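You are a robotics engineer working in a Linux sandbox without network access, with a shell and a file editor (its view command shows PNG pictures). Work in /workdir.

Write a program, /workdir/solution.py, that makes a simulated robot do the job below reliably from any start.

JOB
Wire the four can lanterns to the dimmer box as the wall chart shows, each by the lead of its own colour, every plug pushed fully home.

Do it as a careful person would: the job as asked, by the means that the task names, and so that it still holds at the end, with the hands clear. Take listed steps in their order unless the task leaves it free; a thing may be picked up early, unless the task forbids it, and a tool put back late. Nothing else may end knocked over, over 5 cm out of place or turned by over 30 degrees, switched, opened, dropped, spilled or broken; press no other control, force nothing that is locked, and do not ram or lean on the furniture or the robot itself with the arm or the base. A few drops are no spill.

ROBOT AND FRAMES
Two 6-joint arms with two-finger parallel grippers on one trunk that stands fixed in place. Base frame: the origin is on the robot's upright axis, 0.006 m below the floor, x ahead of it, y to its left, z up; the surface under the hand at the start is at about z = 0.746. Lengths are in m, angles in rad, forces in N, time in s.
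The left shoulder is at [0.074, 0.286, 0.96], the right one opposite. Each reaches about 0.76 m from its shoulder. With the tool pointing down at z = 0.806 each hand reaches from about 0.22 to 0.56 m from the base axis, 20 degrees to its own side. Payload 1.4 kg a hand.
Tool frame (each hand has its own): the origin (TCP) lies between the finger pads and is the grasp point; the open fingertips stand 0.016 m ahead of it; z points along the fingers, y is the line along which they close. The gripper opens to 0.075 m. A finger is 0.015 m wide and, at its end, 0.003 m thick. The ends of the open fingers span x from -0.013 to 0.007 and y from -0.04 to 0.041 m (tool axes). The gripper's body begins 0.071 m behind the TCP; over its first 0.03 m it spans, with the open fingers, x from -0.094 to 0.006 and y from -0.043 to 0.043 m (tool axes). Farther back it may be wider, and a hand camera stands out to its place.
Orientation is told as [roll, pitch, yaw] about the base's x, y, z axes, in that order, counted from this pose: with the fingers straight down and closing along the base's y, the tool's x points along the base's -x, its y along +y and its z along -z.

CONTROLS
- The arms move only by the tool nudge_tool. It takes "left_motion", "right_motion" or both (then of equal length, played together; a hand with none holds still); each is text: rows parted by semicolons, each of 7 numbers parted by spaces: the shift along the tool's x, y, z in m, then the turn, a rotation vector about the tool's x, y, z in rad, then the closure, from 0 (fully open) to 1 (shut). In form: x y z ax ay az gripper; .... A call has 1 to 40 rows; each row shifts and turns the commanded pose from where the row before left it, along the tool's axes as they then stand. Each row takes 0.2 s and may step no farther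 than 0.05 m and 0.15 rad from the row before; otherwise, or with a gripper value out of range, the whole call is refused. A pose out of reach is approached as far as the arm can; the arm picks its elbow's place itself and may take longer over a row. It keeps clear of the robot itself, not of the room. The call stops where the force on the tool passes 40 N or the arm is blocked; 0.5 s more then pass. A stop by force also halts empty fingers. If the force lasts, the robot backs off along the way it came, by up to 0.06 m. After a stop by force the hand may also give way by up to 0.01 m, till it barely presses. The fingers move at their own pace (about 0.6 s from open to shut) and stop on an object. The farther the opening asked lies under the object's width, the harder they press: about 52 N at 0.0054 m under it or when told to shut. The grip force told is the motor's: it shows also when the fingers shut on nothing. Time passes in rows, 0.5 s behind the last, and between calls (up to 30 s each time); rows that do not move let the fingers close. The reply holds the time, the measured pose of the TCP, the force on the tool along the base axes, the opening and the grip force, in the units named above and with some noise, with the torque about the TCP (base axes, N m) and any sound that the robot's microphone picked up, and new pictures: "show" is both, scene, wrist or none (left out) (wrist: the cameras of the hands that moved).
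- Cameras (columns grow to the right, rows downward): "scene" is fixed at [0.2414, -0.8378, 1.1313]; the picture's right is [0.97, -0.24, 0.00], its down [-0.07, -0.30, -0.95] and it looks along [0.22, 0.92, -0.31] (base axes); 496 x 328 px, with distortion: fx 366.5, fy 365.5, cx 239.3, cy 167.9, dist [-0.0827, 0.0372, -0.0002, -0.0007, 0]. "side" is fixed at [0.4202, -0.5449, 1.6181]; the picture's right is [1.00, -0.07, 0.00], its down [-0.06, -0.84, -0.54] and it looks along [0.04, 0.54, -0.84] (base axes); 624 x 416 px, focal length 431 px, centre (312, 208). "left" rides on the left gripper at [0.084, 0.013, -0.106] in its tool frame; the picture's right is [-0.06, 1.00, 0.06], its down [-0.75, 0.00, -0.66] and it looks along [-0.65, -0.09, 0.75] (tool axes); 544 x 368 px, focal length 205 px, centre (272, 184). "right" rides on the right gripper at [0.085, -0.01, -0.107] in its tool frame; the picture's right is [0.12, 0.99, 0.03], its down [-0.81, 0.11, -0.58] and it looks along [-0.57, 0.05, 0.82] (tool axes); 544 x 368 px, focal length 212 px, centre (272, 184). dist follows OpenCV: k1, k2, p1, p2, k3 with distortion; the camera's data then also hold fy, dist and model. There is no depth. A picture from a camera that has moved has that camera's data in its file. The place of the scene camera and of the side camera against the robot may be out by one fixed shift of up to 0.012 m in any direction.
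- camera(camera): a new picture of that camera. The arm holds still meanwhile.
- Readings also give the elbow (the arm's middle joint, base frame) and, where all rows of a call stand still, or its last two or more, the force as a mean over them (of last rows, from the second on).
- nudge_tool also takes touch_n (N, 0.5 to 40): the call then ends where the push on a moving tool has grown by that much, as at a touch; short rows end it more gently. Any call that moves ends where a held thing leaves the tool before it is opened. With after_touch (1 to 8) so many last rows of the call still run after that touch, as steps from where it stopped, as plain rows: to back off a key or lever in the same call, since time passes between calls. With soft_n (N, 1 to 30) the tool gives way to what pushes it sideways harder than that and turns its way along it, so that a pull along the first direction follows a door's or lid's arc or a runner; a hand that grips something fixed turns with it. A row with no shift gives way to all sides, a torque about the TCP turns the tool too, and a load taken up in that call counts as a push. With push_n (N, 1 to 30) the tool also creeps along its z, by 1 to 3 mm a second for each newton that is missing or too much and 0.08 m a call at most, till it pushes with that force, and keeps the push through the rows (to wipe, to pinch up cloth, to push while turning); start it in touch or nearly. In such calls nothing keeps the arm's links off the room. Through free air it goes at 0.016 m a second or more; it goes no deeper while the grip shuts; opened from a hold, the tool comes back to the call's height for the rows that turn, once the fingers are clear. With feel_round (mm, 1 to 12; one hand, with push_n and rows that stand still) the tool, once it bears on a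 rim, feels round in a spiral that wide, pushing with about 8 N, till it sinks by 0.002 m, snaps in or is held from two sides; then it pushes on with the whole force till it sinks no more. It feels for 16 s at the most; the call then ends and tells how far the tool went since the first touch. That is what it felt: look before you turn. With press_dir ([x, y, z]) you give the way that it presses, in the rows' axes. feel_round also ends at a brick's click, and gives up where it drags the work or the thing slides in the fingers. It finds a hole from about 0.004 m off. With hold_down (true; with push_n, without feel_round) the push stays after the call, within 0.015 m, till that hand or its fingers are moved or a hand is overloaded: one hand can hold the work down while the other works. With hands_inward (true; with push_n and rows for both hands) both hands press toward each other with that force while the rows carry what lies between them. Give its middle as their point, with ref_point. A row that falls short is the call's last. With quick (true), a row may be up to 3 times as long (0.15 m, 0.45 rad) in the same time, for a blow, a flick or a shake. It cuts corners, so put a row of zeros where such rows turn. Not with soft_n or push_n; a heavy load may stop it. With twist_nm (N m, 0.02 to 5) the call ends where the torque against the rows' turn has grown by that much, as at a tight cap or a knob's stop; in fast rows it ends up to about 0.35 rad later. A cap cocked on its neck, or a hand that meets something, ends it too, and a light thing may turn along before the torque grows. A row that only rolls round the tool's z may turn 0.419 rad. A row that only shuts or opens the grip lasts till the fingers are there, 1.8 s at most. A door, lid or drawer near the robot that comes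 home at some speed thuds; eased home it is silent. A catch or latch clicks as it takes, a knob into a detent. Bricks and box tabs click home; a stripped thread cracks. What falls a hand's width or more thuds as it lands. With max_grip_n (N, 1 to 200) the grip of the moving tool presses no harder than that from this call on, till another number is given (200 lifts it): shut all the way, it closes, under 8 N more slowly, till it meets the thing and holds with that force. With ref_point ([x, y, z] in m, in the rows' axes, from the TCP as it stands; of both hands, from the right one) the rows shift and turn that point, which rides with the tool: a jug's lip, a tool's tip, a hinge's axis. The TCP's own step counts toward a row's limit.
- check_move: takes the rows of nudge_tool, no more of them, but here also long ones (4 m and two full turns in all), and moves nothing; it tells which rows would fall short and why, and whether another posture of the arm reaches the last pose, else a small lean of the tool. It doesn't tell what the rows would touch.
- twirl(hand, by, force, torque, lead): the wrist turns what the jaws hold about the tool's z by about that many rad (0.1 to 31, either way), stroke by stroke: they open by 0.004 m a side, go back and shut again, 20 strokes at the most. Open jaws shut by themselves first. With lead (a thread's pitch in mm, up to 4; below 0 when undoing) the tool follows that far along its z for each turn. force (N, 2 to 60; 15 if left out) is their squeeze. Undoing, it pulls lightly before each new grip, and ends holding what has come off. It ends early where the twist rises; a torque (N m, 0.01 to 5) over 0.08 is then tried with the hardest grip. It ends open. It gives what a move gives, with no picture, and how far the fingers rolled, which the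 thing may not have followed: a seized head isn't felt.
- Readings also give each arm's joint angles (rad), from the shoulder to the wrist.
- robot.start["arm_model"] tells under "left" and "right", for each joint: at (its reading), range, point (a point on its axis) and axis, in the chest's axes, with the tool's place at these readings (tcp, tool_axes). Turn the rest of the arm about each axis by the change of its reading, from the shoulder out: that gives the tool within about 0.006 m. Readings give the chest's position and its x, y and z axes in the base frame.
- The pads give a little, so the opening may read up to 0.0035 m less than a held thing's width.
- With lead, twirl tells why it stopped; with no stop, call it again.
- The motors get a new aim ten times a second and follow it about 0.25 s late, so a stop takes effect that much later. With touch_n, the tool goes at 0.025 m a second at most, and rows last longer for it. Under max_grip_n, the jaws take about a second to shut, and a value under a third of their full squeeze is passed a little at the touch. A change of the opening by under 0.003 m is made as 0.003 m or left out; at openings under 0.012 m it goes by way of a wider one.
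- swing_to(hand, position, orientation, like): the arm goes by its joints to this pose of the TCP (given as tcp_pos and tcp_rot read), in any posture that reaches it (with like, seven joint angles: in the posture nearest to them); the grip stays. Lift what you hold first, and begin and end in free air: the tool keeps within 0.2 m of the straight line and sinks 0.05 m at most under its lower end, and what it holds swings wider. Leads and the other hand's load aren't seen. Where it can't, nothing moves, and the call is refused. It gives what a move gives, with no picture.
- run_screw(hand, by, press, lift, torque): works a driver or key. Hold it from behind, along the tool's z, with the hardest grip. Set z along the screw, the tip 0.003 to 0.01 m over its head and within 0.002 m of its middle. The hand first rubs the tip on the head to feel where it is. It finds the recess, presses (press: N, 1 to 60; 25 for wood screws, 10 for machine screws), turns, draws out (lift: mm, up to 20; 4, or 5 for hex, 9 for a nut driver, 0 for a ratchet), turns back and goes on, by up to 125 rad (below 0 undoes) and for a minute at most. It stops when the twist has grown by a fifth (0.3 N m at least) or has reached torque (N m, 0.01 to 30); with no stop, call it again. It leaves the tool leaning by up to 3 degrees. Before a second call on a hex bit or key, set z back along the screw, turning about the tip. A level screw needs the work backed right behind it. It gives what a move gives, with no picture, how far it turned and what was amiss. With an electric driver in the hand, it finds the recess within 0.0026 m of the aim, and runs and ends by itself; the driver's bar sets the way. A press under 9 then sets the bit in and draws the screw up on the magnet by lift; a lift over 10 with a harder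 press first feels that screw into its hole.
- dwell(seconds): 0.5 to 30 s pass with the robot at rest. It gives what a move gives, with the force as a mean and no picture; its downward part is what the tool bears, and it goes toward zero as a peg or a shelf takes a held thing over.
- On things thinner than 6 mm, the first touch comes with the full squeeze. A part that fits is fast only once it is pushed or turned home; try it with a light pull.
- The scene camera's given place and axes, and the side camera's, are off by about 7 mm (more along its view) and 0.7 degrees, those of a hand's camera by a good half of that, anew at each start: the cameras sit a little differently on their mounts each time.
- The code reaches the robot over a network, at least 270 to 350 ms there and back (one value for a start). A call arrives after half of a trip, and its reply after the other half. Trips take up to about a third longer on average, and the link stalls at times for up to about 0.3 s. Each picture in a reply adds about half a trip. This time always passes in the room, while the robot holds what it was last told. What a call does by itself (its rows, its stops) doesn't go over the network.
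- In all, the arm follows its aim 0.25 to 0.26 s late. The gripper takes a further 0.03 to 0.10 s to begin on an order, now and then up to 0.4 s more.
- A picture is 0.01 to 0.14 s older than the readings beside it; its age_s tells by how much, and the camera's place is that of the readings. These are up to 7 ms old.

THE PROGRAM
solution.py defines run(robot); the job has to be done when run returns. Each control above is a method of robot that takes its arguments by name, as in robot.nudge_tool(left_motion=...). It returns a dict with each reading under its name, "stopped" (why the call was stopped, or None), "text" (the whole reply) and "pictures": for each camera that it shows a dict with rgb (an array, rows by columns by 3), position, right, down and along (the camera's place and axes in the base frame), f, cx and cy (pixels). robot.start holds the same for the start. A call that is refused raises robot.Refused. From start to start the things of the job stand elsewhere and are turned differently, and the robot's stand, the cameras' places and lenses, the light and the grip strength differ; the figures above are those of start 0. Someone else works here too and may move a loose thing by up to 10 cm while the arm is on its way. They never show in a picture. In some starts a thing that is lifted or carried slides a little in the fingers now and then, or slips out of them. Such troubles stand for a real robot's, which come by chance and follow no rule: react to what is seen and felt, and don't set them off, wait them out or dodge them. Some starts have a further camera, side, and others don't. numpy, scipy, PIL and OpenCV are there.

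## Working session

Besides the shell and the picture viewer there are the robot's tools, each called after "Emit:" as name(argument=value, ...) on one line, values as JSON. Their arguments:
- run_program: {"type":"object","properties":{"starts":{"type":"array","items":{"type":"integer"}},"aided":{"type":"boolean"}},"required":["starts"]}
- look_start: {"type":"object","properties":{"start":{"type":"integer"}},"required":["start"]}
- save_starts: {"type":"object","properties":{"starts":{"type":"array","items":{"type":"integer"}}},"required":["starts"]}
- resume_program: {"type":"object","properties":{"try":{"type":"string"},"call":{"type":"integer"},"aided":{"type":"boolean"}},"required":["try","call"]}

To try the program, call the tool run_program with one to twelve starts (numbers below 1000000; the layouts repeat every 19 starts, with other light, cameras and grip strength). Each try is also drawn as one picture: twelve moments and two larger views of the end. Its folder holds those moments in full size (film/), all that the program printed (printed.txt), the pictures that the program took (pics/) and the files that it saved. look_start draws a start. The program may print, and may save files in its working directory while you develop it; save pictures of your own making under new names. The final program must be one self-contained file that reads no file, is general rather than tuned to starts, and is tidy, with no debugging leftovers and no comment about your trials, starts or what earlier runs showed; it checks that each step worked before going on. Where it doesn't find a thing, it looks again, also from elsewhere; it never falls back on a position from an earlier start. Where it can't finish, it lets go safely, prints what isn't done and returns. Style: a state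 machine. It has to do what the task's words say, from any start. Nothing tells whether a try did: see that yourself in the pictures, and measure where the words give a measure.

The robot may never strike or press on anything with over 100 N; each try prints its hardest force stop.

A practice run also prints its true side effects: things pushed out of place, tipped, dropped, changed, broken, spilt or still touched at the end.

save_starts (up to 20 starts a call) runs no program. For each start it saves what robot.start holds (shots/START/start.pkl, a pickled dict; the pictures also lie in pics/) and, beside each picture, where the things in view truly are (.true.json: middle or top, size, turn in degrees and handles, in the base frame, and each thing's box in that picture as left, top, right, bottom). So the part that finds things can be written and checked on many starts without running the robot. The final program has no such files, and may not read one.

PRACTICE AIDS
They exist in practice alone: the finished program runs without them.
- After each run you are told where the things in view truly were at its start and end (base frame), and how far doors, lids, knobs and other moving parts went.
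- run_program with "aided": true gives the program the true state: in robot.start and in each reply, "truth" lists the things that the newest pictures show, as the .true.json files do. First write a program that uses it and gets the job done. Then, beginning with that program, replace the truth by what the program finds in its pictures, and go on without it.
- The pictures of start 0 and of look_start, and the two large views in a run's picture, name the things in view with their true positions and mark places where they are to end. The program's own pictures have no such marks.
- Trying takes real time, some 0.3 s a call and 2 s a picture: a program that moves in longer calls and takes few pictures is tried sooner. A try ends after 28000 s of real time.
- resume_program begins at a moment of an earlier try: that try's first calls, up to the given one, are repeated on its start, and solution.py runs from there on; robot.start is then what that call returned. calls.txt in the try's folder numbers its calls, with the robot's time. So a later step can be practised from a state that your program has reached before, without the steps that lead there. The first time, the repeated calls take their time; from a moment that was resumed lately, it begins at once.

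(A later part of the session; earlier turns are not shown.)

```bash
cd /workdir; for k in 9 13; do grep -v -E '\] t[0-9]+ r[0-9]+ (pick|let_go|look|lay|recover|choose)' runs/025_start$k/out.txt | cut -c1-150 | head -75; done
```

```text
[0] t0 r0 survey
[38] t74 r90 read_chart
[[0.3, 0.74, 0.38, 0.0], [0.14, 0.0, 0.04, 0.85], [0.39, 0.0, 0.02, 0.13], [0.14, 0.16, 0.37, 0.07]]
The chart shows {'red': 2, 'yellow': 4, 'green': 1, 'blue': 3}
    right green Plug [485.   -8.9] -35 -> ('green', False) cost 0.50 lean 0.78 hd -0 roll 0.0 open 0.032
    update ['blue [-2.8  3.2  0.3] -0'] []
    held [52] [-1.3  0.  -1.4] [0.  1.7 0. ] w 0.0109
[52] t123 r138 line_up
    held [54] [-1.4  0.  -4.8] [0.  1.7 0. ] w 0.0109
    mouth [ 0.   0.  -0.2] [ 491.4 -144.   778.1] -6.2 tip [-28.9   3.2  46.8]
    held [56] [-1.3  0.  -1.4] [0.  1.7 0. ] w 0.0109
    mouth [ 0.   0.  -0.2] [ 492.  -143.8  777.1] -6.1 tip [-22.2  -2.1  19.1]
    held [59] [-1.3  0.  -1.2] [0.  0.6 0. ] w 0.0109
    mouth [ 0.   0.  -0.2] [ 491.7 -143.4  777. ] -6.0 tip [-11.   -3.9  -2.9]
[62] t142 r192 push_home
    tip [-10.1  -1.8  -2.7]
    tip [ 5.7 -0.5 -1.3]
   push 7 touch 5.7 in 6.1 tip [11.9 -0.6 -0.4] snap False F [-5.   0.1  1.6]
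   push 10 touch 5.7 in 9.9 tip [15.7 -1.  -0.5] snap False F [-8.2 -0.3  3.6]
   ! 66 heard: snap
   push 13 touch 5.7 in 12.4 tip [18.1 -1.2 -0.7] snap True F [-11.9  -1.2   5.8]
    right green Plug [363.5 262.3] 93 -> ('green', True) cost 0.72 lean 0.86 hd -0 roll 0.0 open 0.032
    update ['red [1.8 8.4 0.4] -1'] []
    held [87] [-3.9  0.  -1.2] [0.  0.1 0. ] w 0.0109
[87] t201 r281 line_up
    held [89] [-3.9  0.  -1.2] [0.  0.7 0. ] w 0.0109
    mouth [ 0.2  1.2 -0.1] [526.5  73.7 780.6] -7.7 tip [-33.7  -9.5  34.8]
    held [91] [-3.9  0.  -1.2] [0.  0.1 0. ] w 0.0109
    mouth [0. 0. 0.] [528.   71.9 779.2] -8.2 tip [-20.4   3.3  20.8]
    held [94] [-3.9  0.  -1.2] [0.  0.1 0. ] w 0.0109
    mouth [0. 0. 0.] [529.1  72.  778.6] -8.7 tip [-7.7  0.7  2.1]
[95] t217 r331 push_home
    tip [-9.8  0.1  0.1]
    tip [ 2.5 -0.3 -0.1]
   push 7 touch 2.5 in 5.8 tip [ 8.2 -0.9  0.6] snap False F [-7.2 -5.1  0.1]
   push 10 touch 2.5 in 16.3 tip [18.8  1.4  0.6] snap False F [-9.  -3.1 -0.1]
PUSH_HOME: the plug did not go home
   ! 101 stopped in row 25 (right hand): the held thing left the tool; the commanded pose is now the measured one
LAY: the right arm stopped: stopped in row 25 (right hand): the held thing left the tool; the commanded pose is now the measured one
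    update ['red [-2.7 -9.2 -0.2] 1', 'yellow [ 3.4 25.8 -0.4] 1', 'box [-46.8  73.2   1.1] 20'] ['box']
    right red Plug [285.3  88.8] 102 -> ('red', False) cost 0.56 lean 0.78 hd -0 roll 0.0 open 0.032
    update ['red [-3.8 -1.8  0.5] -1'] []
    held [133] [ 1.   0.  -0.6] [0.  1.2 0. ] w 0.0109
[133] t317 r478 line_up
    update ['box [-4.3 -1.1 -0.2] -1'] []
    held [135] [ 1.   0.  -0.8] [0.  1.2 0. ] w 0.0109
    mouth [-0.  0.  0.] [414.6 240.9 782.2] 36.9 tip [-35.   -4.7  38.4]
    held [137] [ 1.  0. -1.] [0.  1.8 0. ] w 0.0109
    mouth [-0.  0.  0.] [418.1 240.2 783.1] 36.7 tip [-23.5  -0.   14.8]
    held [140] [ 1.  0. -1.] [0.  1.8 0. ] w 0.0109
    mouth [-0.  0.  0.] [417.5 240.3 782.9] 36.7 tip [-8.1 -2.7 -1.7]
[143] t334 r531 push_home
    tip [-5.8  1.1 -0.5]
    tip [ 5.2 -0.7 -2.4]
   push 7 touch 5.2 in 4.9 tip [10.1 -1.7 -0.9] snap False F [-3.9  0.3  1.6]
   ! 146 heard: snap
   push 10 touch 5.2 in 8.2 tip [13.4 -2.1 -1.4] snap True F [-9.8  0.7  4. ]
   push 13 touch 5.2 in 10.6 tip [15.8 -2.7 -1.7] snap True F [-14.2  -0.8   6.8]
    left red Plug [ 384. -201.] -73 -> ('red', True) cost 0.77 lean 0.78 hd -0 roll 0.0 open 0.021
    held [182] [-2.4  0.   0.2] [0.  2.5 0. ] w 0.0109
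[182] t430 r659 line_up
    held [184] [-2.4  0.   0. ] [0.  2.5 0. ] w 0.0109
    mouth [ 0.  -0.2  0. ] [471.5  94.1 777.3] 11.0 tip [-30.9   2.2  46.6]
    held [186] [-2.4  0.   0.2] [0.  1.9 0. ] w 0.0109
    mouth [ 0.  -0.2  0. ] [466.8  94.1 776.4] 12.9 tip [-19.9   7.3  12.5]
    held [189] [-2.4  0.   0. ] [0.  1.9 0. ] w 0.0109
    mouth [ 0.  -0.2  0. ] [467.8  93.9 775.7] 13.2 tip [-8.5 -0.4  0.4]
[189] t444 r712 push_home
    tip [-8.5 -0.4  0.4]
    tip [ 3.4 -0.8 -0.3]
   push 7 touch 3.4 in 4.0 tip [ 7.4 -0.3  0.6] snap False F [-5.5 -1.9  2.4]
   push 10 touch 3.4 in 6.5 tip [ 9.9 -0.   0.5] snap False F [-7.5 -2.5  3.4]
   push 13 touch 3.4 in 8.7 tip [12.1  0.7  0.5] snap False F [-10.8  -2.9   4.6]
   ! 194 heard: snap
   push 16 touch 3.4 in 11.2 tip [14.6  0.9 -0. ] snap True F [-12.   -2.4   6.8]
[0] t0 r0 survey
[38] t74 r89 read_chart
[[0.4, 0.67, 0.35, 0.0], [0.21, 0.0, 0.03, 0.83], [0.83, 0.0, 0.03, 0.25], [0.12, 0.16, 0.35, 0.1]]
The chart shows {'red': 2, 'yellow': 4, 'green': 1, 'blue': 3}
    right yellow Plug [430.2  91.2] 80 -> ('yellow', False) cost 0.36 lean 0.78 hd -0 roll 0.0 open 0.032
    held [52] [-0.   0.  -0.6] [ 0.  -0.4  0. ] w 0.0114
[52] t122 r136 line_up
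    held [54] [-0.   0.  -0.6] [ 0. -1.  0.] w 0.0114
    mouth [ 0.  -0.  -0.1] [503.9 122.  791.7] 1.9 tip [-28.2  -2.3  40.2]
    held [56] [-0.   0.  -0.6] [ 0.  -0.4  0. ] w 0.0112
    mouth [ 0.  -0.  -0.1] [506.1 119.1 790.5] 1.6 tip [-24.5  -1.3  13.5]
    held [59] [-0.   0.  -0.4] [ 0.  -0.4  0. ] w 0.0112
    mouth [ 0.  -0.  -0.1] [505.4 119.5 790.4] 1.7 tip [-9.9 -2.7 -1.5]
[60] t137 r178 push_home
    tip [-7.3  0.2 -0.4]
    tip [ 7.1 -2.   0.7]
   push 7 touch 7.1 in 8.3 tip [15.4 -3.1 -0.3] snap False F [-8.9 -4.6 -2. ]
   ! 63 heard: snap
   push 10 touch 7.1 in 15.7 tip [22.8 -2.4 -0.5] snap True F [-8.7 -3.1  1. ]
    update ['yellow [ 6.1 -1.4 -0.2] -2'] []
    left green Plug [303.2 -85.1] -30 -> ('green', False) cost 0.73 lean 0.70 hd -0 roll 0.0 open 0.032
   ! 78 left hand out of reach, approached as far as the arm can: row 30 (row 30: the arm would meet the robot's body; short by 0.003 m and 0.0 rad)
PICK: the left arm stopped: it could not go that far
    right blue Plug [ 426.5 -251.3] -61 -> ('blue', False) cost 0.53 lean 0.70 hd -0 roll 0.0 open 0.032
    update ['green [15.3 -2.2 -0.4] -3', 'blue [ 6.6 -2.2  0. ] -1'] []
    held [96] [-1.2  0.  -5.2] [0.  2.7 0. ] w 0.0111
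[96] t220 r289 line_up
    update ['green [-10.4   2.1   0.1] -2', 'blue [-5.3  1.2  0.5] -1'] []
    held [98] [-1.3  0.  -7.4] [0.  2.1 0. ] w 0.0111
    mouth [-0.  -0.  -0.3] [ 487.5 -363.1  785.5] -31.6 tip [-23.5   1.4  48.6]
    held [100] [-1.2  0.  -5.2] [0.  2.7 0. ] w 0.0111
    mouth [-0.  -0.  -0.3] [ 488.3 -364.3  784.1] -31.7 tip [-24.1   0.1  17.8]
    held [103] [-1.2  0.  -5.2] [0.  1.6 0. ] w 0.0111
    mouth [-0.  -0.  -0.3] [ 488.5 -364.5  784.1] -31.8 tip [-11.9  -2.1  -3.8]
[104] t234 r325 push_home
    tip [-6.8  0.2  0. ]
    tip [2.2 1.1 1. ]
   push 7 touch 2.2 in 4.8 tip [7.  0.9 1.9] snap False F [-6.8 -0.4  2.1]
   ! 107 heard: snap
   push 10 touch 2.2 in 12.2 tip [14.4  1.4  1.5] snap True F [-7.5 -0.2  3. ]
    update ['green [-3.8 -1.6  0.4] 3'] []
    right blue Plug [394.8  68.6] 93 -> ('blue', True) cost 0.82 lean 0.78 hd -0 roll 0.0 open 0.021
    held [128] [-0.1  0.  -0.2] [0.  1.1 0. ] w 0.0112
[128] t287 r409 line_up
    held [130] [-0.1  0.  -0.2] [0.  1.1 0. ] w 0.0114
    mouth [-0.  -0.1 -0. ] [572.5 -56.1 787.1] -20.6 tip [-34.3  -6.2  38.6]
    held [132] [-0.1  0.  -0.2] [0.  1.1 0. ] w 0.0112
    mouth [-0.  -0.1 -0. ] [573.1 -56.1 786.9] -20.5 tip [-23.2  -5.2  12.4]
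    held [135] [-0.1  0.  -0.2] [0.  1.7 0. ] w 0.0112
    mouth [-0.  -0.1 -0. ] [573.7 -55.7 787.1] -20.4 tip [-6.5  2.4  1.8]
[137] t303 r450 push_home
    tip [-8.3 -0.1 -0.3]
    tip [ 3.  -0.2 -0.6]
   push 7 touch 3.0 in 4.4 tip [ 7.3 -1.4 -0.3] snap False F [-7.3 -3.3 -0.3]
   push 10 touch 3.0 in 6.3 tip [ 9.2 -2.2 -0.7] snap False F [-11.9  -3.9   1.9]
   ! 141 heard: snap
   push 13 touch 3.0 in 10.3 tip [13.2 -2.8 -1. ] snap True F [-13.4  -3.8   3.2]
   push 16 touch 3.0 in 10.9 tip [13.8 -3.6 -1.6] snap True F [-16.9  -4.5   6.1]
    update ['yellow [-3.9 -1.2  0.2] -0'] []
    left green Plug [303.4 -85.3] -30 -> ('green', False) cost 1.30 lean 0.70 hd -0 roll 0.0 open 0.032
   ! 157 left hand out of reach, approached as far as the arm can: row 30 (row 30: the arm would meet the robot's body; short by 0.008 m and 0.0 rad)
PICK: the left arm stopped: it could not go that far
    right yellow Plug [ 370.5 -283.2] -103 -> (array([ 300., -160.]), -90) cost 1.74 lean 0.50 hd 180 roll 0.0 open 0.032
    held [175] [-1.9  0.  -0. ] [ 0.  -1.4 -0. ] w 0.0114
    left yellow Plug [ 288.2 -165. ] -77 -> ('yellow', True) cost 0.54 lean 0.78 hd -0 roll 0.0 open 0.032
    held [197] [ 0.1  0.  -0.4] [0.  2.4 0. ] w 0.0112
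[197] t446 r638 line_up
    update ['green [ 3.6 -5.1 -0.1] -1'] []
    held [199] [ 0.1  0.  -0.4] [0.  1.2 0. ] w 0.0112
    mouth [-0. -0.  0.] [560.  -95.5 789.2] -20.3 tip [-34.4  -1.9  41.9]
    update ['green [ 3.1 -4.8  0.2] 1'] []
    held [201] [ 0.1  0.  -0. ] [0.  1.2 0. ] w 0.0112
    mouth [-0. -0.  0.] [561.8 -95.8 789.1] -19.8 tip [-23.2  -0.7  17.3]
    update ['green [ 4.7 -7.6  0.8] 1'] []
    held [204] [ 0.1  0.  -0. ] [0.  1.2 0. ] w 0.0112
```

```bash
cd /workdir && ls && wc -l src/* && cat src/p0_head.py src/p1_geometry.py
```

```text
dev
pics
runs
shots
solution.py
src
start0
view
   25 src/p0_head.py
  144 src/p1_geometry.py
  229 src/p2_vision.py
  177 src/p3_things.py
  301 src/p4_scene.py
  114 src/p5_arm.py
  192 src/p6_planner.py
  248 src/p7_machine.py
 1430 total
"""Wires the four can lanterns to the dimmer box as the wall chart shows.

The hand cameras survey the table, which also calibrates the arms, and read the chart. A state machine
then takes one plug after the other by its sides, lines it up with its socket by sight and works it in
with a twisting push until it snaps home. A lantern is set aside only where the hand needs the room.

Poses are 4 x 4 matrices in the base frame. Lengths are in m, angles in rad, forces in N.
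"""
import itertools
from collections import Counter, namedtuple
from dataclasses import dataclass, replace
from enum import Enum, auto

import cv2
import numpy as np
from scipy import ndimage
from scipy.spatial.transform import Rotation

COLOURS = ("red", "yellow", "green", "blue")
HANDS = ("left", "right")
X, Y, Z = np.eye(3)


class Setback(Exception):
    """A step did not work. The state machine frees the hands, looks again and plans anew."""
# ---------------------------------------------------------------- poses and kinematics

SIDE = {"left": 1, "right": -1}
JOINT_LOW = np.array([-2.583, -1.536, 0.035, -1.536, 0.035, -2.059])
JOINT_HIGH = np.array([3.019, 2.059, 3.054, 1.536, 3.107, 2.059])
FLANGE = np.array([[0, 0, 1, 0.1663], [0, 1, 0, 0], [-1, 0, 0, -0.044], [0, 0, 0, 1]])
FINGERS_DOWN = np.diag([-1.0, 1, -1, 1])


def length(vectors):
    return np.linalg.norm(vectors, axis=-1)


def unit(vectors):
    return vectors / (length(vectors)[..., None] + 1e-12)


def wrap(angle):
    return (angle + np.pi) % (2 * np.pi) - np.pi


def shift(by):
    pose = np.tile(np.eye(4), np.shape(by)[:-1] + (1, 1))
    pose[..., :3, 3] = by
    return pose


def turn(axis, angle):
    i, j = {"x": (1, 2), "y": (2, 0), "z": (0, 1)}[axis]
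    pose = np.tile(np.eye(4), np.shape(angle) + (1, 1))
    pose[..., i, i] = pose[..., j, j] = np.cos(angle)
    pose[..., j, i] = np.sin(angle)
    pose[..., i, j] = -pose[..., j, i]
    return pose


def spin(vector, about=(0, 0, 0)):
    """A turn by a rotation vector round a point."""
    pose = np.eye(4)
    pose[:3, :3] = Rotation.from_rotvec(vector).as_matrix()
    return shift(about) @ pose @ shift(np.negative(about))


def rotation_of(pose):
    return Rotation.from_matrix(pose[..., :3, :3]).as_rotvec()


def place_of(pose):
    return pose[..., :3, 3]


def heading_of(pose):
    return np.arctan2(pose[..., 1, 0], pose[..., 0, 0])


def level(place, heading):
    return shift(place) @ turn("z", heading)


def apply(pose, points):
    """Points given in a pose's axes, told in the axes that the pose is given in."""
    turned = np.asarray(points) @ np.swapaxes(pose[..., :3, :3], -1, -2)
    return turned + (place_of(pose)[..., None, :] if np.ndim(points) > 1 else place_of(pose))


def tool_pose(place, heading, lean, roll=0.0):
    """The tool with its fingers leaning forward from straight down, rolled about its heading."""
    return level(place, heading) @ turn("x", roll) @ turn("y", -lean) @ FINGERS_DOWN


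def chain(hand, q):
    """The tool's pose, and a point on each joint's axis with the direction of that axis."""
    s = -SIDE[hand]
    joints = (((0.06, -0.3 * s, 0.96), "z", s, 0), ((0.02, 0, 0), "y", 1, 0),
              ((0, 0, 0.264), "y", 1, np.pi / 2), ((0.245, 0, 0.06), "y", 1, 0),
              ((0.074, 0, 0), "z", -s, np.pi / 2), ((0, 0, 0), "x", s, 0))
    pose, points, axes = np.eye(4), [], []
    for i, (link, axis, sign, zero) in enumerate(joints):
        pose = pose @ shift(link) @ turn(axis, sign * (q[..., i] - zero))
        points.append(place_of(pose))
        axes.append(sign * pose[..., :3, "xyz".index(axis)])
    return pose @ FLANGE, np.stack(points, -2), np.stack(axes, -2)


def forward(hand, q):
    return chain(hand, q)[0]


def inverse(hand, pose):
    """The joint angles for a tool pose; NaN where it is too far."""
    s = -SIDE[hand]
    wrist = pose @ np.linalg.inv(FLANGE)
    x, y, z = np.moveaxis(place_of(wrist) - (0.06, -0.3 * s, 0.96), -1, 0)
    swing = np.arctan2(y, x)
    m = turn("z", -swing) @ wrist
    yaw = np.arcsin(np.clip(m[..., 1, 0], -1, 1))
    pitch = np.arctan2(-m[..., 2, 0], m[..., 0, 0])
    roll = np.arctan2(-m[..., 1, 2], m[..., 1, 1])
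    out, up = np.hypot(x, y) - 0.02 - 0.074 * np.cos(pitch), z + 0.074 * np.sin(pitch)
    upper, fore = 0.264, np.hypot(0.245, 0.06)
    cosine = (out ** 2 + up ** 2 - upper ** 2 - fore ** 2) / (2 * upper * fore)
    bend = np.arccos(np.where(abs(cosine) < 1, cosine, np.nan))
    shoulder = np.arctan2(out, up) - np.arctan2(fore * np.sin(bend), upper + fore * cosine)
    elbow = bend + np.arctan2(0.06, 0.245)
    return np.stack([s * swing, shoulder, elbow, pitch - shoulder - elbow + np.pi / 2,
                     np.pi / 2 - s * yaw, s * roll], -1)


def slack_of(q):
    """How far the joints are from their ends and the elbow from being stretched straight."""
    ends = np.minimum(q - JOINT_LOW, JOINT_HIGH - q).min(-1)
    return np.nan_to_num(np.minimum(ends, q[..., 2] - 0.45), nan=-1.0)


def jacobian(hand, q, point):
    """How a point that rides with the tool shifts and turns with each joint."""
    _, pivots, axes = chain(hand, q)
    return np.concatenate([np.cross(axes, np.asarray(point)[..., None, :] - pivots), axes], -1)


def gripper_hulls(opening):
    """Points on the two fingers, the gripper's body and its motors, in the tool's axes."""
    depth = np.array([0.016, 0.006, -0.005, -0.017, -0.029, -0.04, -0.053, -0.066])
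    knots = [-0.066, -0.04, -0.005, 0.016]
    front = np.interp(depth, knots, [-0.088, -0.058, -0.03, -0.011])
    thick = np.interp(depth, knots, [0.027, 0.02, 0.008, 0.003])
    finger = np.array([(x, opening / 2 + y, z) for z, edge, wide in zip(depth, front, thick)
                       for x in np.linspace(edge, 0.005, 2 + int(-edge / 0.022))
                       for y in ((0, wide) if x in (edge, 0.005) else (wide,))])
    body = [(x, y, z) for x in np.linspace(-0.094, 0.006, 5) for y in np.linspace(-0.045, 0.045, 5)
            for z in (-0.071, -0.1) if abs(y) > 0.04 or abs(x + 0.044) > 0.04]
    motors = [(-0.044 + r * np.cos(a), r * np.sin(a), z) for a in np.arange(8) * np.pi / 4
              for r, z in ((0.032, -0.1), (0.032, -0.125), (0.042, -0.155), (0.042, -0.19))]
    return [finger, finger * (1, -1, 1), np.array(body), np.array(motors)]


def arm_hulls(hand, q, opening, mount):
    """Points on each part of the gripper, on the camera and its stalk, and on the forearm."""
    tool, pivots, _ = chain(hand, q)
    camera = apply(mount, list(itertools.product((-0.014, 0.014), (-0.014, 0.014), (-0.032, -0.004))))
    stalk = np.linspace(camera.mean(0), (-0.02, 0, -0.135), 7)
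    bone = np.linspace(pivots[..., 2, :], pivots[..., 3, :], 4, axis=-2)
    forearm = np.concatenate([bone + 0.045 * way for way in (X, Y, Z, -X, -Y, -Z)], -2)
    return [apply(tool, hull) for hull in (*gripper_hulls(opening), np.vstack([camera, stalk]))] + [forearm]
```

```bash
cd /workdir && cat src/p2_vision.py src/p3_things.py
```

```text
# ---------------------------------------------------------------- pictures

# Each colour's direction in the plane of log chroma (degrees), its spread and its least strength.
HUES = {"red": (35, 22, 0.38), "yellow": (88, 20, 0.42), "green": (150, 32, 0.2), "blue": (-113, 30, 0.27)}
PALE = 0.2  # the least strength of any colour in glaring light

# The strokes of the digits in hundredths of their height, from their middle.
STROKES = {
    1: [[(-25, 26), (5, 43), (5, -43)], [(-26, -43), (33, -43)]],
    2: [[(-26, 24), (-19, 38), (1, 43), (20, 38), (26, 21), (18, 4), (-16, -22), (-26, -43), (29, -43)]],
    3: [[(-25, 26), (-18, 39), (1, 43), (18, 38), (25, 23), (18, 8), (-5, 1), (20, -4), (28, -22),
         (20, -39), (1, -44), (-19, -39), (-27, -26)]],
    4: [[(16, -44), (16, 43), (10, 43), (-32, -21), (34, -21)]],
}


def digit_print(number, across, up, serifs=True):
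    """The brightness, 0 to 1, of a printed digit of height 1 at the given places."""
    spots = np.stack([across, up], -1)
    gap = np.full(across.shape, 9.0)
    for stroke in STROKES[number][:1 + serifs]:
        for a, b in itertools.pairwise(np.array(stroke) / 100):
            part = np.clip((spots - a) @ (b - a) / ((b - a) @ (b - a)), 0, 1)
            gap = np.minimum(gap, length((spots - a - part[..., None] * (b - a)) * (0.85, 1.1)))
    return np.clip((gap - 0.065) / 0.04, 0, 1)


def disc(radius, across, up):
    return np.clip((radius - np.hypot(across, up)) / 0.0006 + 0.5, 0, 1)


def sample(image, pixels):
    """The image between its pixels; zero outside it."""
    grid = np.nan_to_num(pixels, nan=-9).astype(np.float32).reshape(-1, *pixels.shape[-2:])
    values = cv2.remap(image.astype(np.float32, copy=False), grid, None, cv2.INTER_LINEAR)
    return values.reshape(pixels.shape[:-1] + image.shape[2:])


def widen(mask, by):
    shape = cv2.getStructuringElement(cv2.MORPH_ELLIPSE, (2 * by + 1, 2 * by + 1))
    return cv2.dilate(mask.astype(np.uint8), shape) > 0


@dataclass
class Mark:
    """A print on a flat face of a thing: its middle, its axes, half its size and its brightness."""
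    middle: np.ndarray
    across: np.ndarray
    up: np.ndarray
    half: float
    shade: object


class View:
    """A hand camera's picture, with the joint readings at which it was taken."""

    def __init__(self, picture, hand, joints, opening, other_arm):
        self.hand, self.joints, self.opening, self.other_arm = hand, joints, opening, other_arm
        self.focal = picture["f"]
        self.centre = np.array([picture["cx"], picture["cy"]]) - 0.5
        self.pose = shift(picture["position"])
        self.pose[:3, :3] = np.transpose([picture["right"], picture["down"], picture["along"]])
        self.tool = forward(hand, joints)
        self.mount = np.linalg.inv(self.tool) @ self.pose
        self.play = np.zeros(6)

        image = cv2.GaussianBlur(picture["rgb"].astype(np.float32), (0, 0), 0.6)
        some = image.reshape(-1, 3)[::7]
        plain = some[(some.min(1) > np.maximum(90, 0.55 * some.max(1))) & (some.max(1) < 250)]
        self.image = image / np.median(unit(plain) * 3 ** 0.5, 0) if len(plain) > 200 else image
        self.grey = self.image.mean(2)
        r, g, b = np.moveaxis(np.log(self.image + 12), 2, 0)
        self.chroma = (r - g) / 2 ** 0.5 + 1j * (r + g - 2 * b) / 6 ** 0.5
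        hue, strength = np.angle(self.chroma, deg=True), abs(self.chroma)
        self.masks = {colour: (abs(hue - middle) < spread)
                      & (strength > np.interp(self.grey, (15, 35, 110, 190), (1, least, least, PALE)))
                      for colour, (middle, spread, least) in HUES.items()}
        self.coloured = np.any(list(self.masks.values()), 0)

    @property
    def eye(self):
        return place_of(self.pose)

    def tinge(self, colour):
        return (self.chroma * np.exp(-1j * np.radians(HUES[colour][0]))).real

    def depth(self, points):
        return (points - self.eye) @ self.pose[:3, 2]

    def project(self, points):
        seen = (points - self.eye) @ self.pose[:3, :3]
        depth = np.where(seen[..., 2:] > 0.01, seen[..., 2:], np.nan)
        return self.centre + self.focal * seen[..., :2] / depth

    def rays(self, pixels):
        flat = (np.asarray(pixels) - self.centre) / self.focal
        return flat @ self.pose[:3, :2].T + self.pose[:3, 2]

    def meet(self, pixels, height):
        """Where the pixels' rays come down to a height."""
        rays = self.rays(pixels)
        return self.eye + rays * (height - self.eye[2]) / np.minimum(rays[..., 2:], -1e-3)

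    def inside(self, pixels, border=4):
        return ((pixels > border) & (pixels < np.subtract(self.grey.shape[::-1], border + 1))).all(-1)

    def cover(self, hulls):
        """The pixels that the given convex bodies cover."""
        mask = np.zeros(self.grey.shape, np.uint8)
        for points in hulls:
            pixels = self.project(points)
            pixels = pixels[np.isfinite(pixels[:, 0])]
            if len(pixels) > 2:
                cv2.fillConvexPoly(mask, cv2.convexHull(np.round(pixels).astype(np.int32)), 1)
        return mask > 0

    def robot_mask(self):
        """The pixels that the camera's own gripper or the other arm covers."""
        own = self.cover(apply(self.tool, hull) for hull in gripper_hulls(self.opening))
        return widen(own, 3) | widen(self.cover(self.other_arm), 4)

    def blobs(self, mask, height, radius):
        """Place, pixel and area of the mask's parts that, if at this height, are thicker than the radius."""
        mask = cv2.morphologyEx(mask.astype(np.uint8), cv2.MORPH_CLOSE, np.ones((3, 3), np.uint8))
        mask = ndimage.binary_fill_holes(mask) & widen(mask, 2)
        pixels = np.moveaxis(np.indices(mask.shape)[::-1], 0, -1)
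        size = np.clip(self.depth(self.meet(pixels, height)), 0.05, 1) / self.focal
        core = (ndimage.distance_transform_edt(mask) - 0.4) * size > radius
        if not core.any():
            return []
        labels, count = ndimage.label(mask & ((ndimage.distance_transform_edt(~core) - 1) * size < radius * 1.3))
        found = []
        for label in range(1, count + 1):
            part = pixels[labels == label]
            place = self.meet(part.mean(0), height)
            if self.inside(part, 0).all():
                found.append((place, part.mean(0), len(part) * (self.depth(place) / self.focal) ** 2
                              * self.depth(place) / length(place - self.eye)))
        return found

    def find_edges(self, mask, points, outward, reach):
        """Where the mask ends near each point: which were found, their pixels and the edge's normals."""
        start = self.project(points)
        sight = unit(points - self.eye)
        normal = unit(np.cross(sight, np.cross(outward, sight)) @ self.pose[:3, :2])
        steps = np.arange(-reach, reach + 0.1, 0.25)
        within = sample(mask, start[:, None] + normal[:, None] * steps[:, None]) > 0.5
        away = np.where(within[:, :-1] & ~within[:, 1:], abs(steps[:-1]), np.inf)
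        pixels = start + normal * steps[away.argmin(1), None]
        profile = sample(self.image, pixels[:, None] + normal[:, None] * np.linspace(-2.5, 2.5, 21)[:, None])
        inner, outer = profile[:, :3].mean(1), profile[:, -3:].mean(1)
        share = np.einsum("ijk,ik->ij", profile - outer[:, None], inner - outer)
        share = np.clip(share / (length(inner - outer)[:, None] ** 2 + 1), 0, 1)
        pixels += normal * (share.mean(1, keepdims=True) - 0.5) * 5.25
        return np.isfinite(away.min(1)) & self.inside(pixels), pixels, normal

    def find_mark(self, mark, frame, reach, hidden):
        """The pixel of a mark's middle, looked for this far round where it should be, and how like it is."""
        middle = apply(frame, mark.middle)
        across, up = frame[:3, :3] @ mark.across, frame[:3, :3] @ mark.up
        if unit(self.eye - middle) @ np.cross(across, up) < 0.3 or not self.inside(self.project(middle), 8):
            return None, 0.0
        cell = 0.0005
        half, extra = int(mark.half / cell), int(reach / cell) + 1
        u, v = np.meshgrid(*[np.arange(-half - extra, half + extra + 1) * cell] * 2)
        pixels = self.project(middle + u[..., None] * across + v[..., None] * up)
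        inner = np.s_[extra:-extra, extra:-extra]
        blur = [0.8 / np.nanmean(length(np.diff(pixels, axis=axis))) for axis in (0, 1)]
        shade = ndimage.gaussian_filter(mark.shade(u[inner], v[inner]), blur).astype(np.float32)
        valid = (sample(~hidden, pixels) > 0.99).astype(np.float32)
        patch, flat = sample(self.grey, pixels) / 255 * valid, np.ones_like(shade)
        n, a, b, aa, bb, ab = (cv2.matchTemplate(image, kernel, cv2.TM_CCORR) for image, kernel in (
            (valid, flat), (patch, flat), (valid, shade), (patch ** 2, flat), (valid, shade ** 2), (patch, shade)))
        spread = (n * bb - b * b).clip(0)
        likeness = (n * ab - a * b) / np.sqrt((n * aa - a * a + (0.012 * n) ** 2).clip(0) * spread + 1)
        likeness *= spread > 0.3 * shade.var() * shade.size ** 2
        row, column = np.unravel_index(likeness.argmax(), likeness.shape)
        if min(row, column) == 0 or max(row, column) == 2 * extra:
            return None, 0.0
        fine = [(a - c) / (2 * (a - 2 * b + c) - 1e-9)
                for a, b, c in (likeness[row, column - 1:column + 2], likeness[row - 1:row + 2, column])]
        offset = (np.add((column, row), fine) - extra) * cell
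        return self.project(middle + offset[0] * across + offset[1] * up), float(likeness[row, column])


def true_mount(views):
    """The camera's pose on its hand, set right by where it sees the tips of the open fingers."""
    view = views[0]
    grey = np.max([np.where(other.coloured, 255, other.grey) for other in views], 0)
    tips = np.array([(0.004, side * (view.opening / 2 + 0.0015), 0.0137) for side in (-1, 1)])
    window = np.moveaxis(np.mgrid[-24:24:0.25, -24:24:0.25], 0, -1)
    seen = []
    for tip in tips:
        guess, root = view.project(apply(view.tool, [tip, tip * (1, 1.1, -1)]))
        patch, onward = sample(grey, guess + window), window @ unit(guess - root)
        labels, _ = ndimage.label(patch < (np.percentile(patch, 3) + np.median(patch)) / 2)
        finger = labels == np.bincount(labels[labels > 0], minlength=1).argmax()
        seen.append(guess + window[finger & (onward > onward[finger].max() - 0.02 * view.focal)].mean(0))
    rays = unit(view.rays(seen) @ view.tool[:3, :3])
    across = np.eye(3) - rays[:, :, None] * rays[:, None]
    error = np.linalg.solve(across.sum(0), np.einsum("ijk,ik->j", across, tips)) - place_of(view.mount)
    return shift(error if length(error) < 0.015 else 0 * error) @ view.mount


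def chart_votes(view, table):
    """For each colour's lead on the wall chart, how like each digit the large figure in its row is."""
    up, across = np.mgrid[table + 0.55:table + 0.05:-0.001, 0.5:-0.5:-0.001]
    pixels = view.project(np.stack([np.full(up.shape, 0.76), across, up], -1))
    grey = sample(view.grey, pixels)
    clear = sample(~view.robot_mask(), pixels) > 0.99
    ink = (grey < 0.62 * ndimage.grey_closing(grey, 21)) & (sample(view.coloured, pixels) < 0.5)
    _, labels, boxes, _ = cv2.connectedComponentsWithStats((ink | ~clear).astype(np.uint8))
    middles, heights = boxes[:, :2] + (boxes[:, 2:4] - 1) / 2, boxes[:, 3]
    u, v = np.meshgrid(np.linspace(-0.4, 0.4, 17), np.linspace(-0.5, 0.5, 21))
    prints = [ndimage.gaussian_filter(np.float32(1 - digit_print(number, u * 1.2, -v, serifs=False)), 1)
              for number in STROKES]
    votes = np.zeros((len(COLOURS), len(STROKES)))
    for row, colour in zip(votes, COLOURS):
        icons = widen(sample(view.masks[colour], pixels) > 0.3, 6).astype(np.uint8)
        _, parts, sizes, _ = cv2.connectedComponentsWithStats(icons)
        for part in np.flatnonzero((sizes[:, 2] > 2.2 * sizes[:, 3]) & (abs(sizes[:, 2] - 100) < 45)):
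            left, span = sizes[part, 0], sizes[part, 2]
            aside = middles[:, 1] - np.polyval(np.polyfit(*np.nonzero(parts == part)[::-1], 1), middles[:, 0])
            for label in np.flatnonzero((abs(aside) < 0.45 * heights) & (abs(heights / span - 0.55) < 0.17)
                                        & (abs((middles[:, 0] - left) / span - 2.3) < 0.7)):
                figure = sample(labels == label, middles[label] + np.dstack([u, v]) * heights[label])
                row += [max(0, cv2.matchTemplate(ndimage.gaussian_filter(figure, 1), one, cv2.TM_CCOEFF_NORMED)[0, 0] - 0.5)
                        for one in prints]
    return votes
# ---------------------------------------------------------------- the things on the table


@dataclass
class Sighting:
    """Points of a thing, each seen to lie on the line through a pixel across a normal."""
    view: View
    thing: object
    points: np.ndarray
    pixels: np.ndarray
    normals: np.ndarray
    noise: float
    missed: int = 0  # how many more should have been seen

    @classmethod
    def of_points(cls, view, thing, points, pixels, noise, missed=0):
        return cls(view, thing, np.repeat(np.reshape(points, (-1, 3)), 2, 0),
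                   np.repeat(np.reshape(pixels, (-1, 2)), 2, 0), np.tile(np.eye(2), (len(points), 1)), noise, 2 * missed)

    def errors(self):
        seen = self.view.project(apply(self.thing.frame, self.points))
        return np.nan_to_num(((self.pixels - seen) * self.normals).sum(1))


def agreement(sightings, thing):
    """How many of the thing's points were seen where its model has them, and how many were looked for."""
    own = [s for s in sightings if s.thing is thing]
    return sum((abs(s.errors()) < 1.8).sum() for s in own), sum(len(s.points) + s.missed for s in own)


def block_edges(half):
    """Points along the edges of a block, and for each the normals of the two faces that meet there."""
    points, normals = [], []
    for k, i, j in itertools.product(range(3), (-1, 1), (-1, 1)):
        along, first, second = np.roll(np.eye(3), -k, 0) * [[1], [i], [j]]
        for part in (-0.7, -0.25, 0.25, 0.7):
            points.append((along * part + first + second) * half)
            normals.append((first, second))
    return np.array(points), np.array(normals)


class Thing:
    """A rigid thing. Its x is the way that a plug is pushed in, its z is up; sizes are those at scale 1."""

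    SOLIDS = ()  # upright prisms: half depth, half width, radius added all round, bottom, top
    REST = 0.0  # the height of its origin over the table
    GIVE = (0.0007, 0.008)  # how far its height and its tilt may differ from lying flat

    def __init__(self, colour, pose, scale):
        self.colour, self.pose, self.scale = colour, pose, scale
        self.known = None  # its pose as earlier pictures had it

    def at(self, pose):
        return type(self)(self.colour, pose, self.scale)

    @property
    def place(self):
        return place_of(self.pose)

    @property
    def heading(self):
        return heading_of(self.pose)

    @property
    def frame(self):
        return self.pose @ np.diag([self.scale] * 3 + [1])

    def socket(self, number):
        return self.pose @ shift(self.marks(number)[0].middle * self.scale)

    def hulls(self):
        round_about = np.exp(1j * (np.arange(16) + 0.5) * np.pi / 8)
        return [apply(self.frame, [(np.sign(a.real) * dx + r * a.real, np.sign(a.imag) * dy + r * a.imag, z)
                                   for a in round_about for z in (bottom, top)])
                for dx, dy, r, bottom, top in self.SOLIDS]

    def distance(self, points):
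        local = apply(np.linalg.inv(self.frame), points)
        x, y, z = abs(local[..., 0]), abs(local[..., 1]), local[..., 2]
        least = np.inf
        for dx, dy, r, _, top in self.SOLIDS:
            least = np.minimum(least, corner_distance(corner_distance(x - dx, y - dy) - r, z - top))
        return least * self.scale

    def doubt(self, table):
        """The shift and turn to where it would be expected without pictures, and how sure each of them is."""
        known, (slide, swing) = (self.pose, (0.02, 0.2)) if self.known is None else (self.known, (0.004, 0.04))
        sink, tilt = self.GIVE
        return ([*(place_of(known) - self.place)[:2], table + self.REST - self.place[2],
                 *np.cross(self.pose[:3, 2], Z)[:2], wrap(heading_of(known) - self.heading)],
                [slide, slide, sink, tilt, tilt, swing])

    def mark_sightings(self, view, marks, reach, hidden):
        points, pixels, missed = [], [], 0
        covered = widen(hidden, 4)
        for mark in marks:
            pixel, likeness = view.find_mark(mark, self.frame, reach, hidden)
            middle, normal = apply(self.frame, mark.middle), self.pose[:3, :3] @ np.cross(mark.across, mark.up)
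            if likeness > 0.72:
                points.append(mark.middle)
                pixels.append(pixel)
            elif unit(view.eye - middle) @ normal > max(0.45, 1.6 * length(view.eye - middle)):
                missed += view.inside(view.project(middle), 20) and sample(covered, view.project(middle[None]))[0] == 0
        return [Sighting.of_points(view, self, points, pixels, 0.3, missed)]

    def edge_sightings(self, view, points, outward, reach, hidden):
        world = apply(self.frame, points)
        sought = view.inside(view.project(world)) & (sample(hidden, view.project(world)) < 0.5)
        if not sought.any():
            return []
        mask = cv2.morphologyEx(view.masks[self.colour].astype(np.uint8), cv2.MORPH_CLOSE, np.ones((3, 3)))
        span = np.clip(reach * view.focal / view.depth(world).mean(), 3, 30)
        found, pixels, normals = view.find_edges(mask, world, outward @ self.pose[:3, :3].T, span)
        sought &= ~found | (sample(hidden, pixels + 2 * normals) < 0.5)
        found &= sought
        return [Sighting(view, self, points[found], pixels[found], normals[found], 0.6, (sought & ~found).sum())]


def corner_distance(a, b):
    """The signed distance from a corner, given those from its two faces."""
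    return np.where((a > 0) & (b > 0), np.sqrt(a * a + b * b), np.maximum(a, b))


class Lantern(Thing):
    RADIUS, HEIGHT, PAINT = 0.0306, 0.167, (0.0632, 0.1637)
    SOLIDS = ((0.041, 0.041, 0, 0, 0.061), (0, 0, 0.0315, 0.061, HEIGHT))
    RING = Mark(np.array([-0.041, 0, 0.0385]), -Y, Z, 0.016,
                lambda u, v: 0.5 + 0.5 * (disc(0.0118, u, v) - disc(0.0063, u, v) - disc(0.003, u, v)))

    def marks(self, _):
        return [self.RING]

    def sightings(self, view, reach, hidden):
        x, y, _ = apply(np.linalg.inv(self.frame), view.eye)
        edge = np.arccos(min(0.99, self.RADIUS / np.hypot(x, y)))
        low, high = self.PAINT
        spots = [(side * edge, z, 0) for side in (-1, 1) for z in np.linspace(low + 0.01, high - 0.01, 7)]
        spots += [(a * edge, z, up) for z, up in ((low, -1), (high, 1)) for a in np.linspace(-0.6, 0.6, 5)]
        angle, height, up = np.array(spots).T[..., None]
        radial = np.cos(angle + np.arctan2(y, x)) * X + np.sin(angle + np.arctan2(y, x)) * Y
        points, outward = radial * self.RADIUS + height * Z, np.where(up, up * Z, radial)
        return (self.edge_sightings(view, points, outward, reach, hidden)
                + self.mark_sightings(view, [self.RING], reach, hidden | widen(view.coloured, 1)))


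class Box(Thing):
    HEIGHT, PITCH = 0.077, 0.03655
    SOLIDS = ((0.048, 0.082, 0, 0, HEIGHT),)
    GIVE = (0.0015, 0.02)

    def marks(self, number):
        """An outlet's hole, the digit over it and the digit on the top."""
        y = (2.5 - number) * self.PITCH
        return [Mark(np.array([-0.048, y, 0.0383]), -Y, Z, 0.008, lambda u, v: 1 - disc(0.003, u, v)),
                Mark(np.array([-0.048, y, 0.0614]), -Y, Z, 0.012,
                     lambda u, v: digit_print(number, u / 0.0196, v / 0.0196)),
                Mark(np.array([-0.0289, y, self.HEIGHT]), -Y, X, 0.0155,
                     lambda u, v: digit_print(number, u / 0.0238, v / 0.0238))]

    def sightings(self, view, reach, hidden):
        marks = [mark for number in STROKES for mark in self.marks(number)]
        return self.mark_sightings(view, marks, reach, hidden | widen(view.coloured, 1))


class Plug(Thing):
    HALF, ROUNDING = np.array([0.0128, 0.0059, 0.0059]), 0.0012
    TIP, TAIL, PIN = 0.0228, 0.0228, 0.009
    SOLIDS = ((TAIL, 0.006, 0, -0.006, 0.006),)
    REST = 0.006
    GIVE = (0.0008, 0.05)

    def sightings(self, view, reach, hidden):
        points, normals = block_edges(self.HALF - self.ROUNDING)
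        facing = np.einsum("ijk,ik->ij", normals, apply(np.linalg.inv(self.frame), view.eye) - points)
        outward = unit(np.einsum("ij,ijk->ik", abs(facing[:, ::-1]), normals))
        outline = facing.prod(1) < 0
        return self.edge_sightings(view, (points + outward * self.ROUNDING)[outline], outward[outline], reach, hidden)
```

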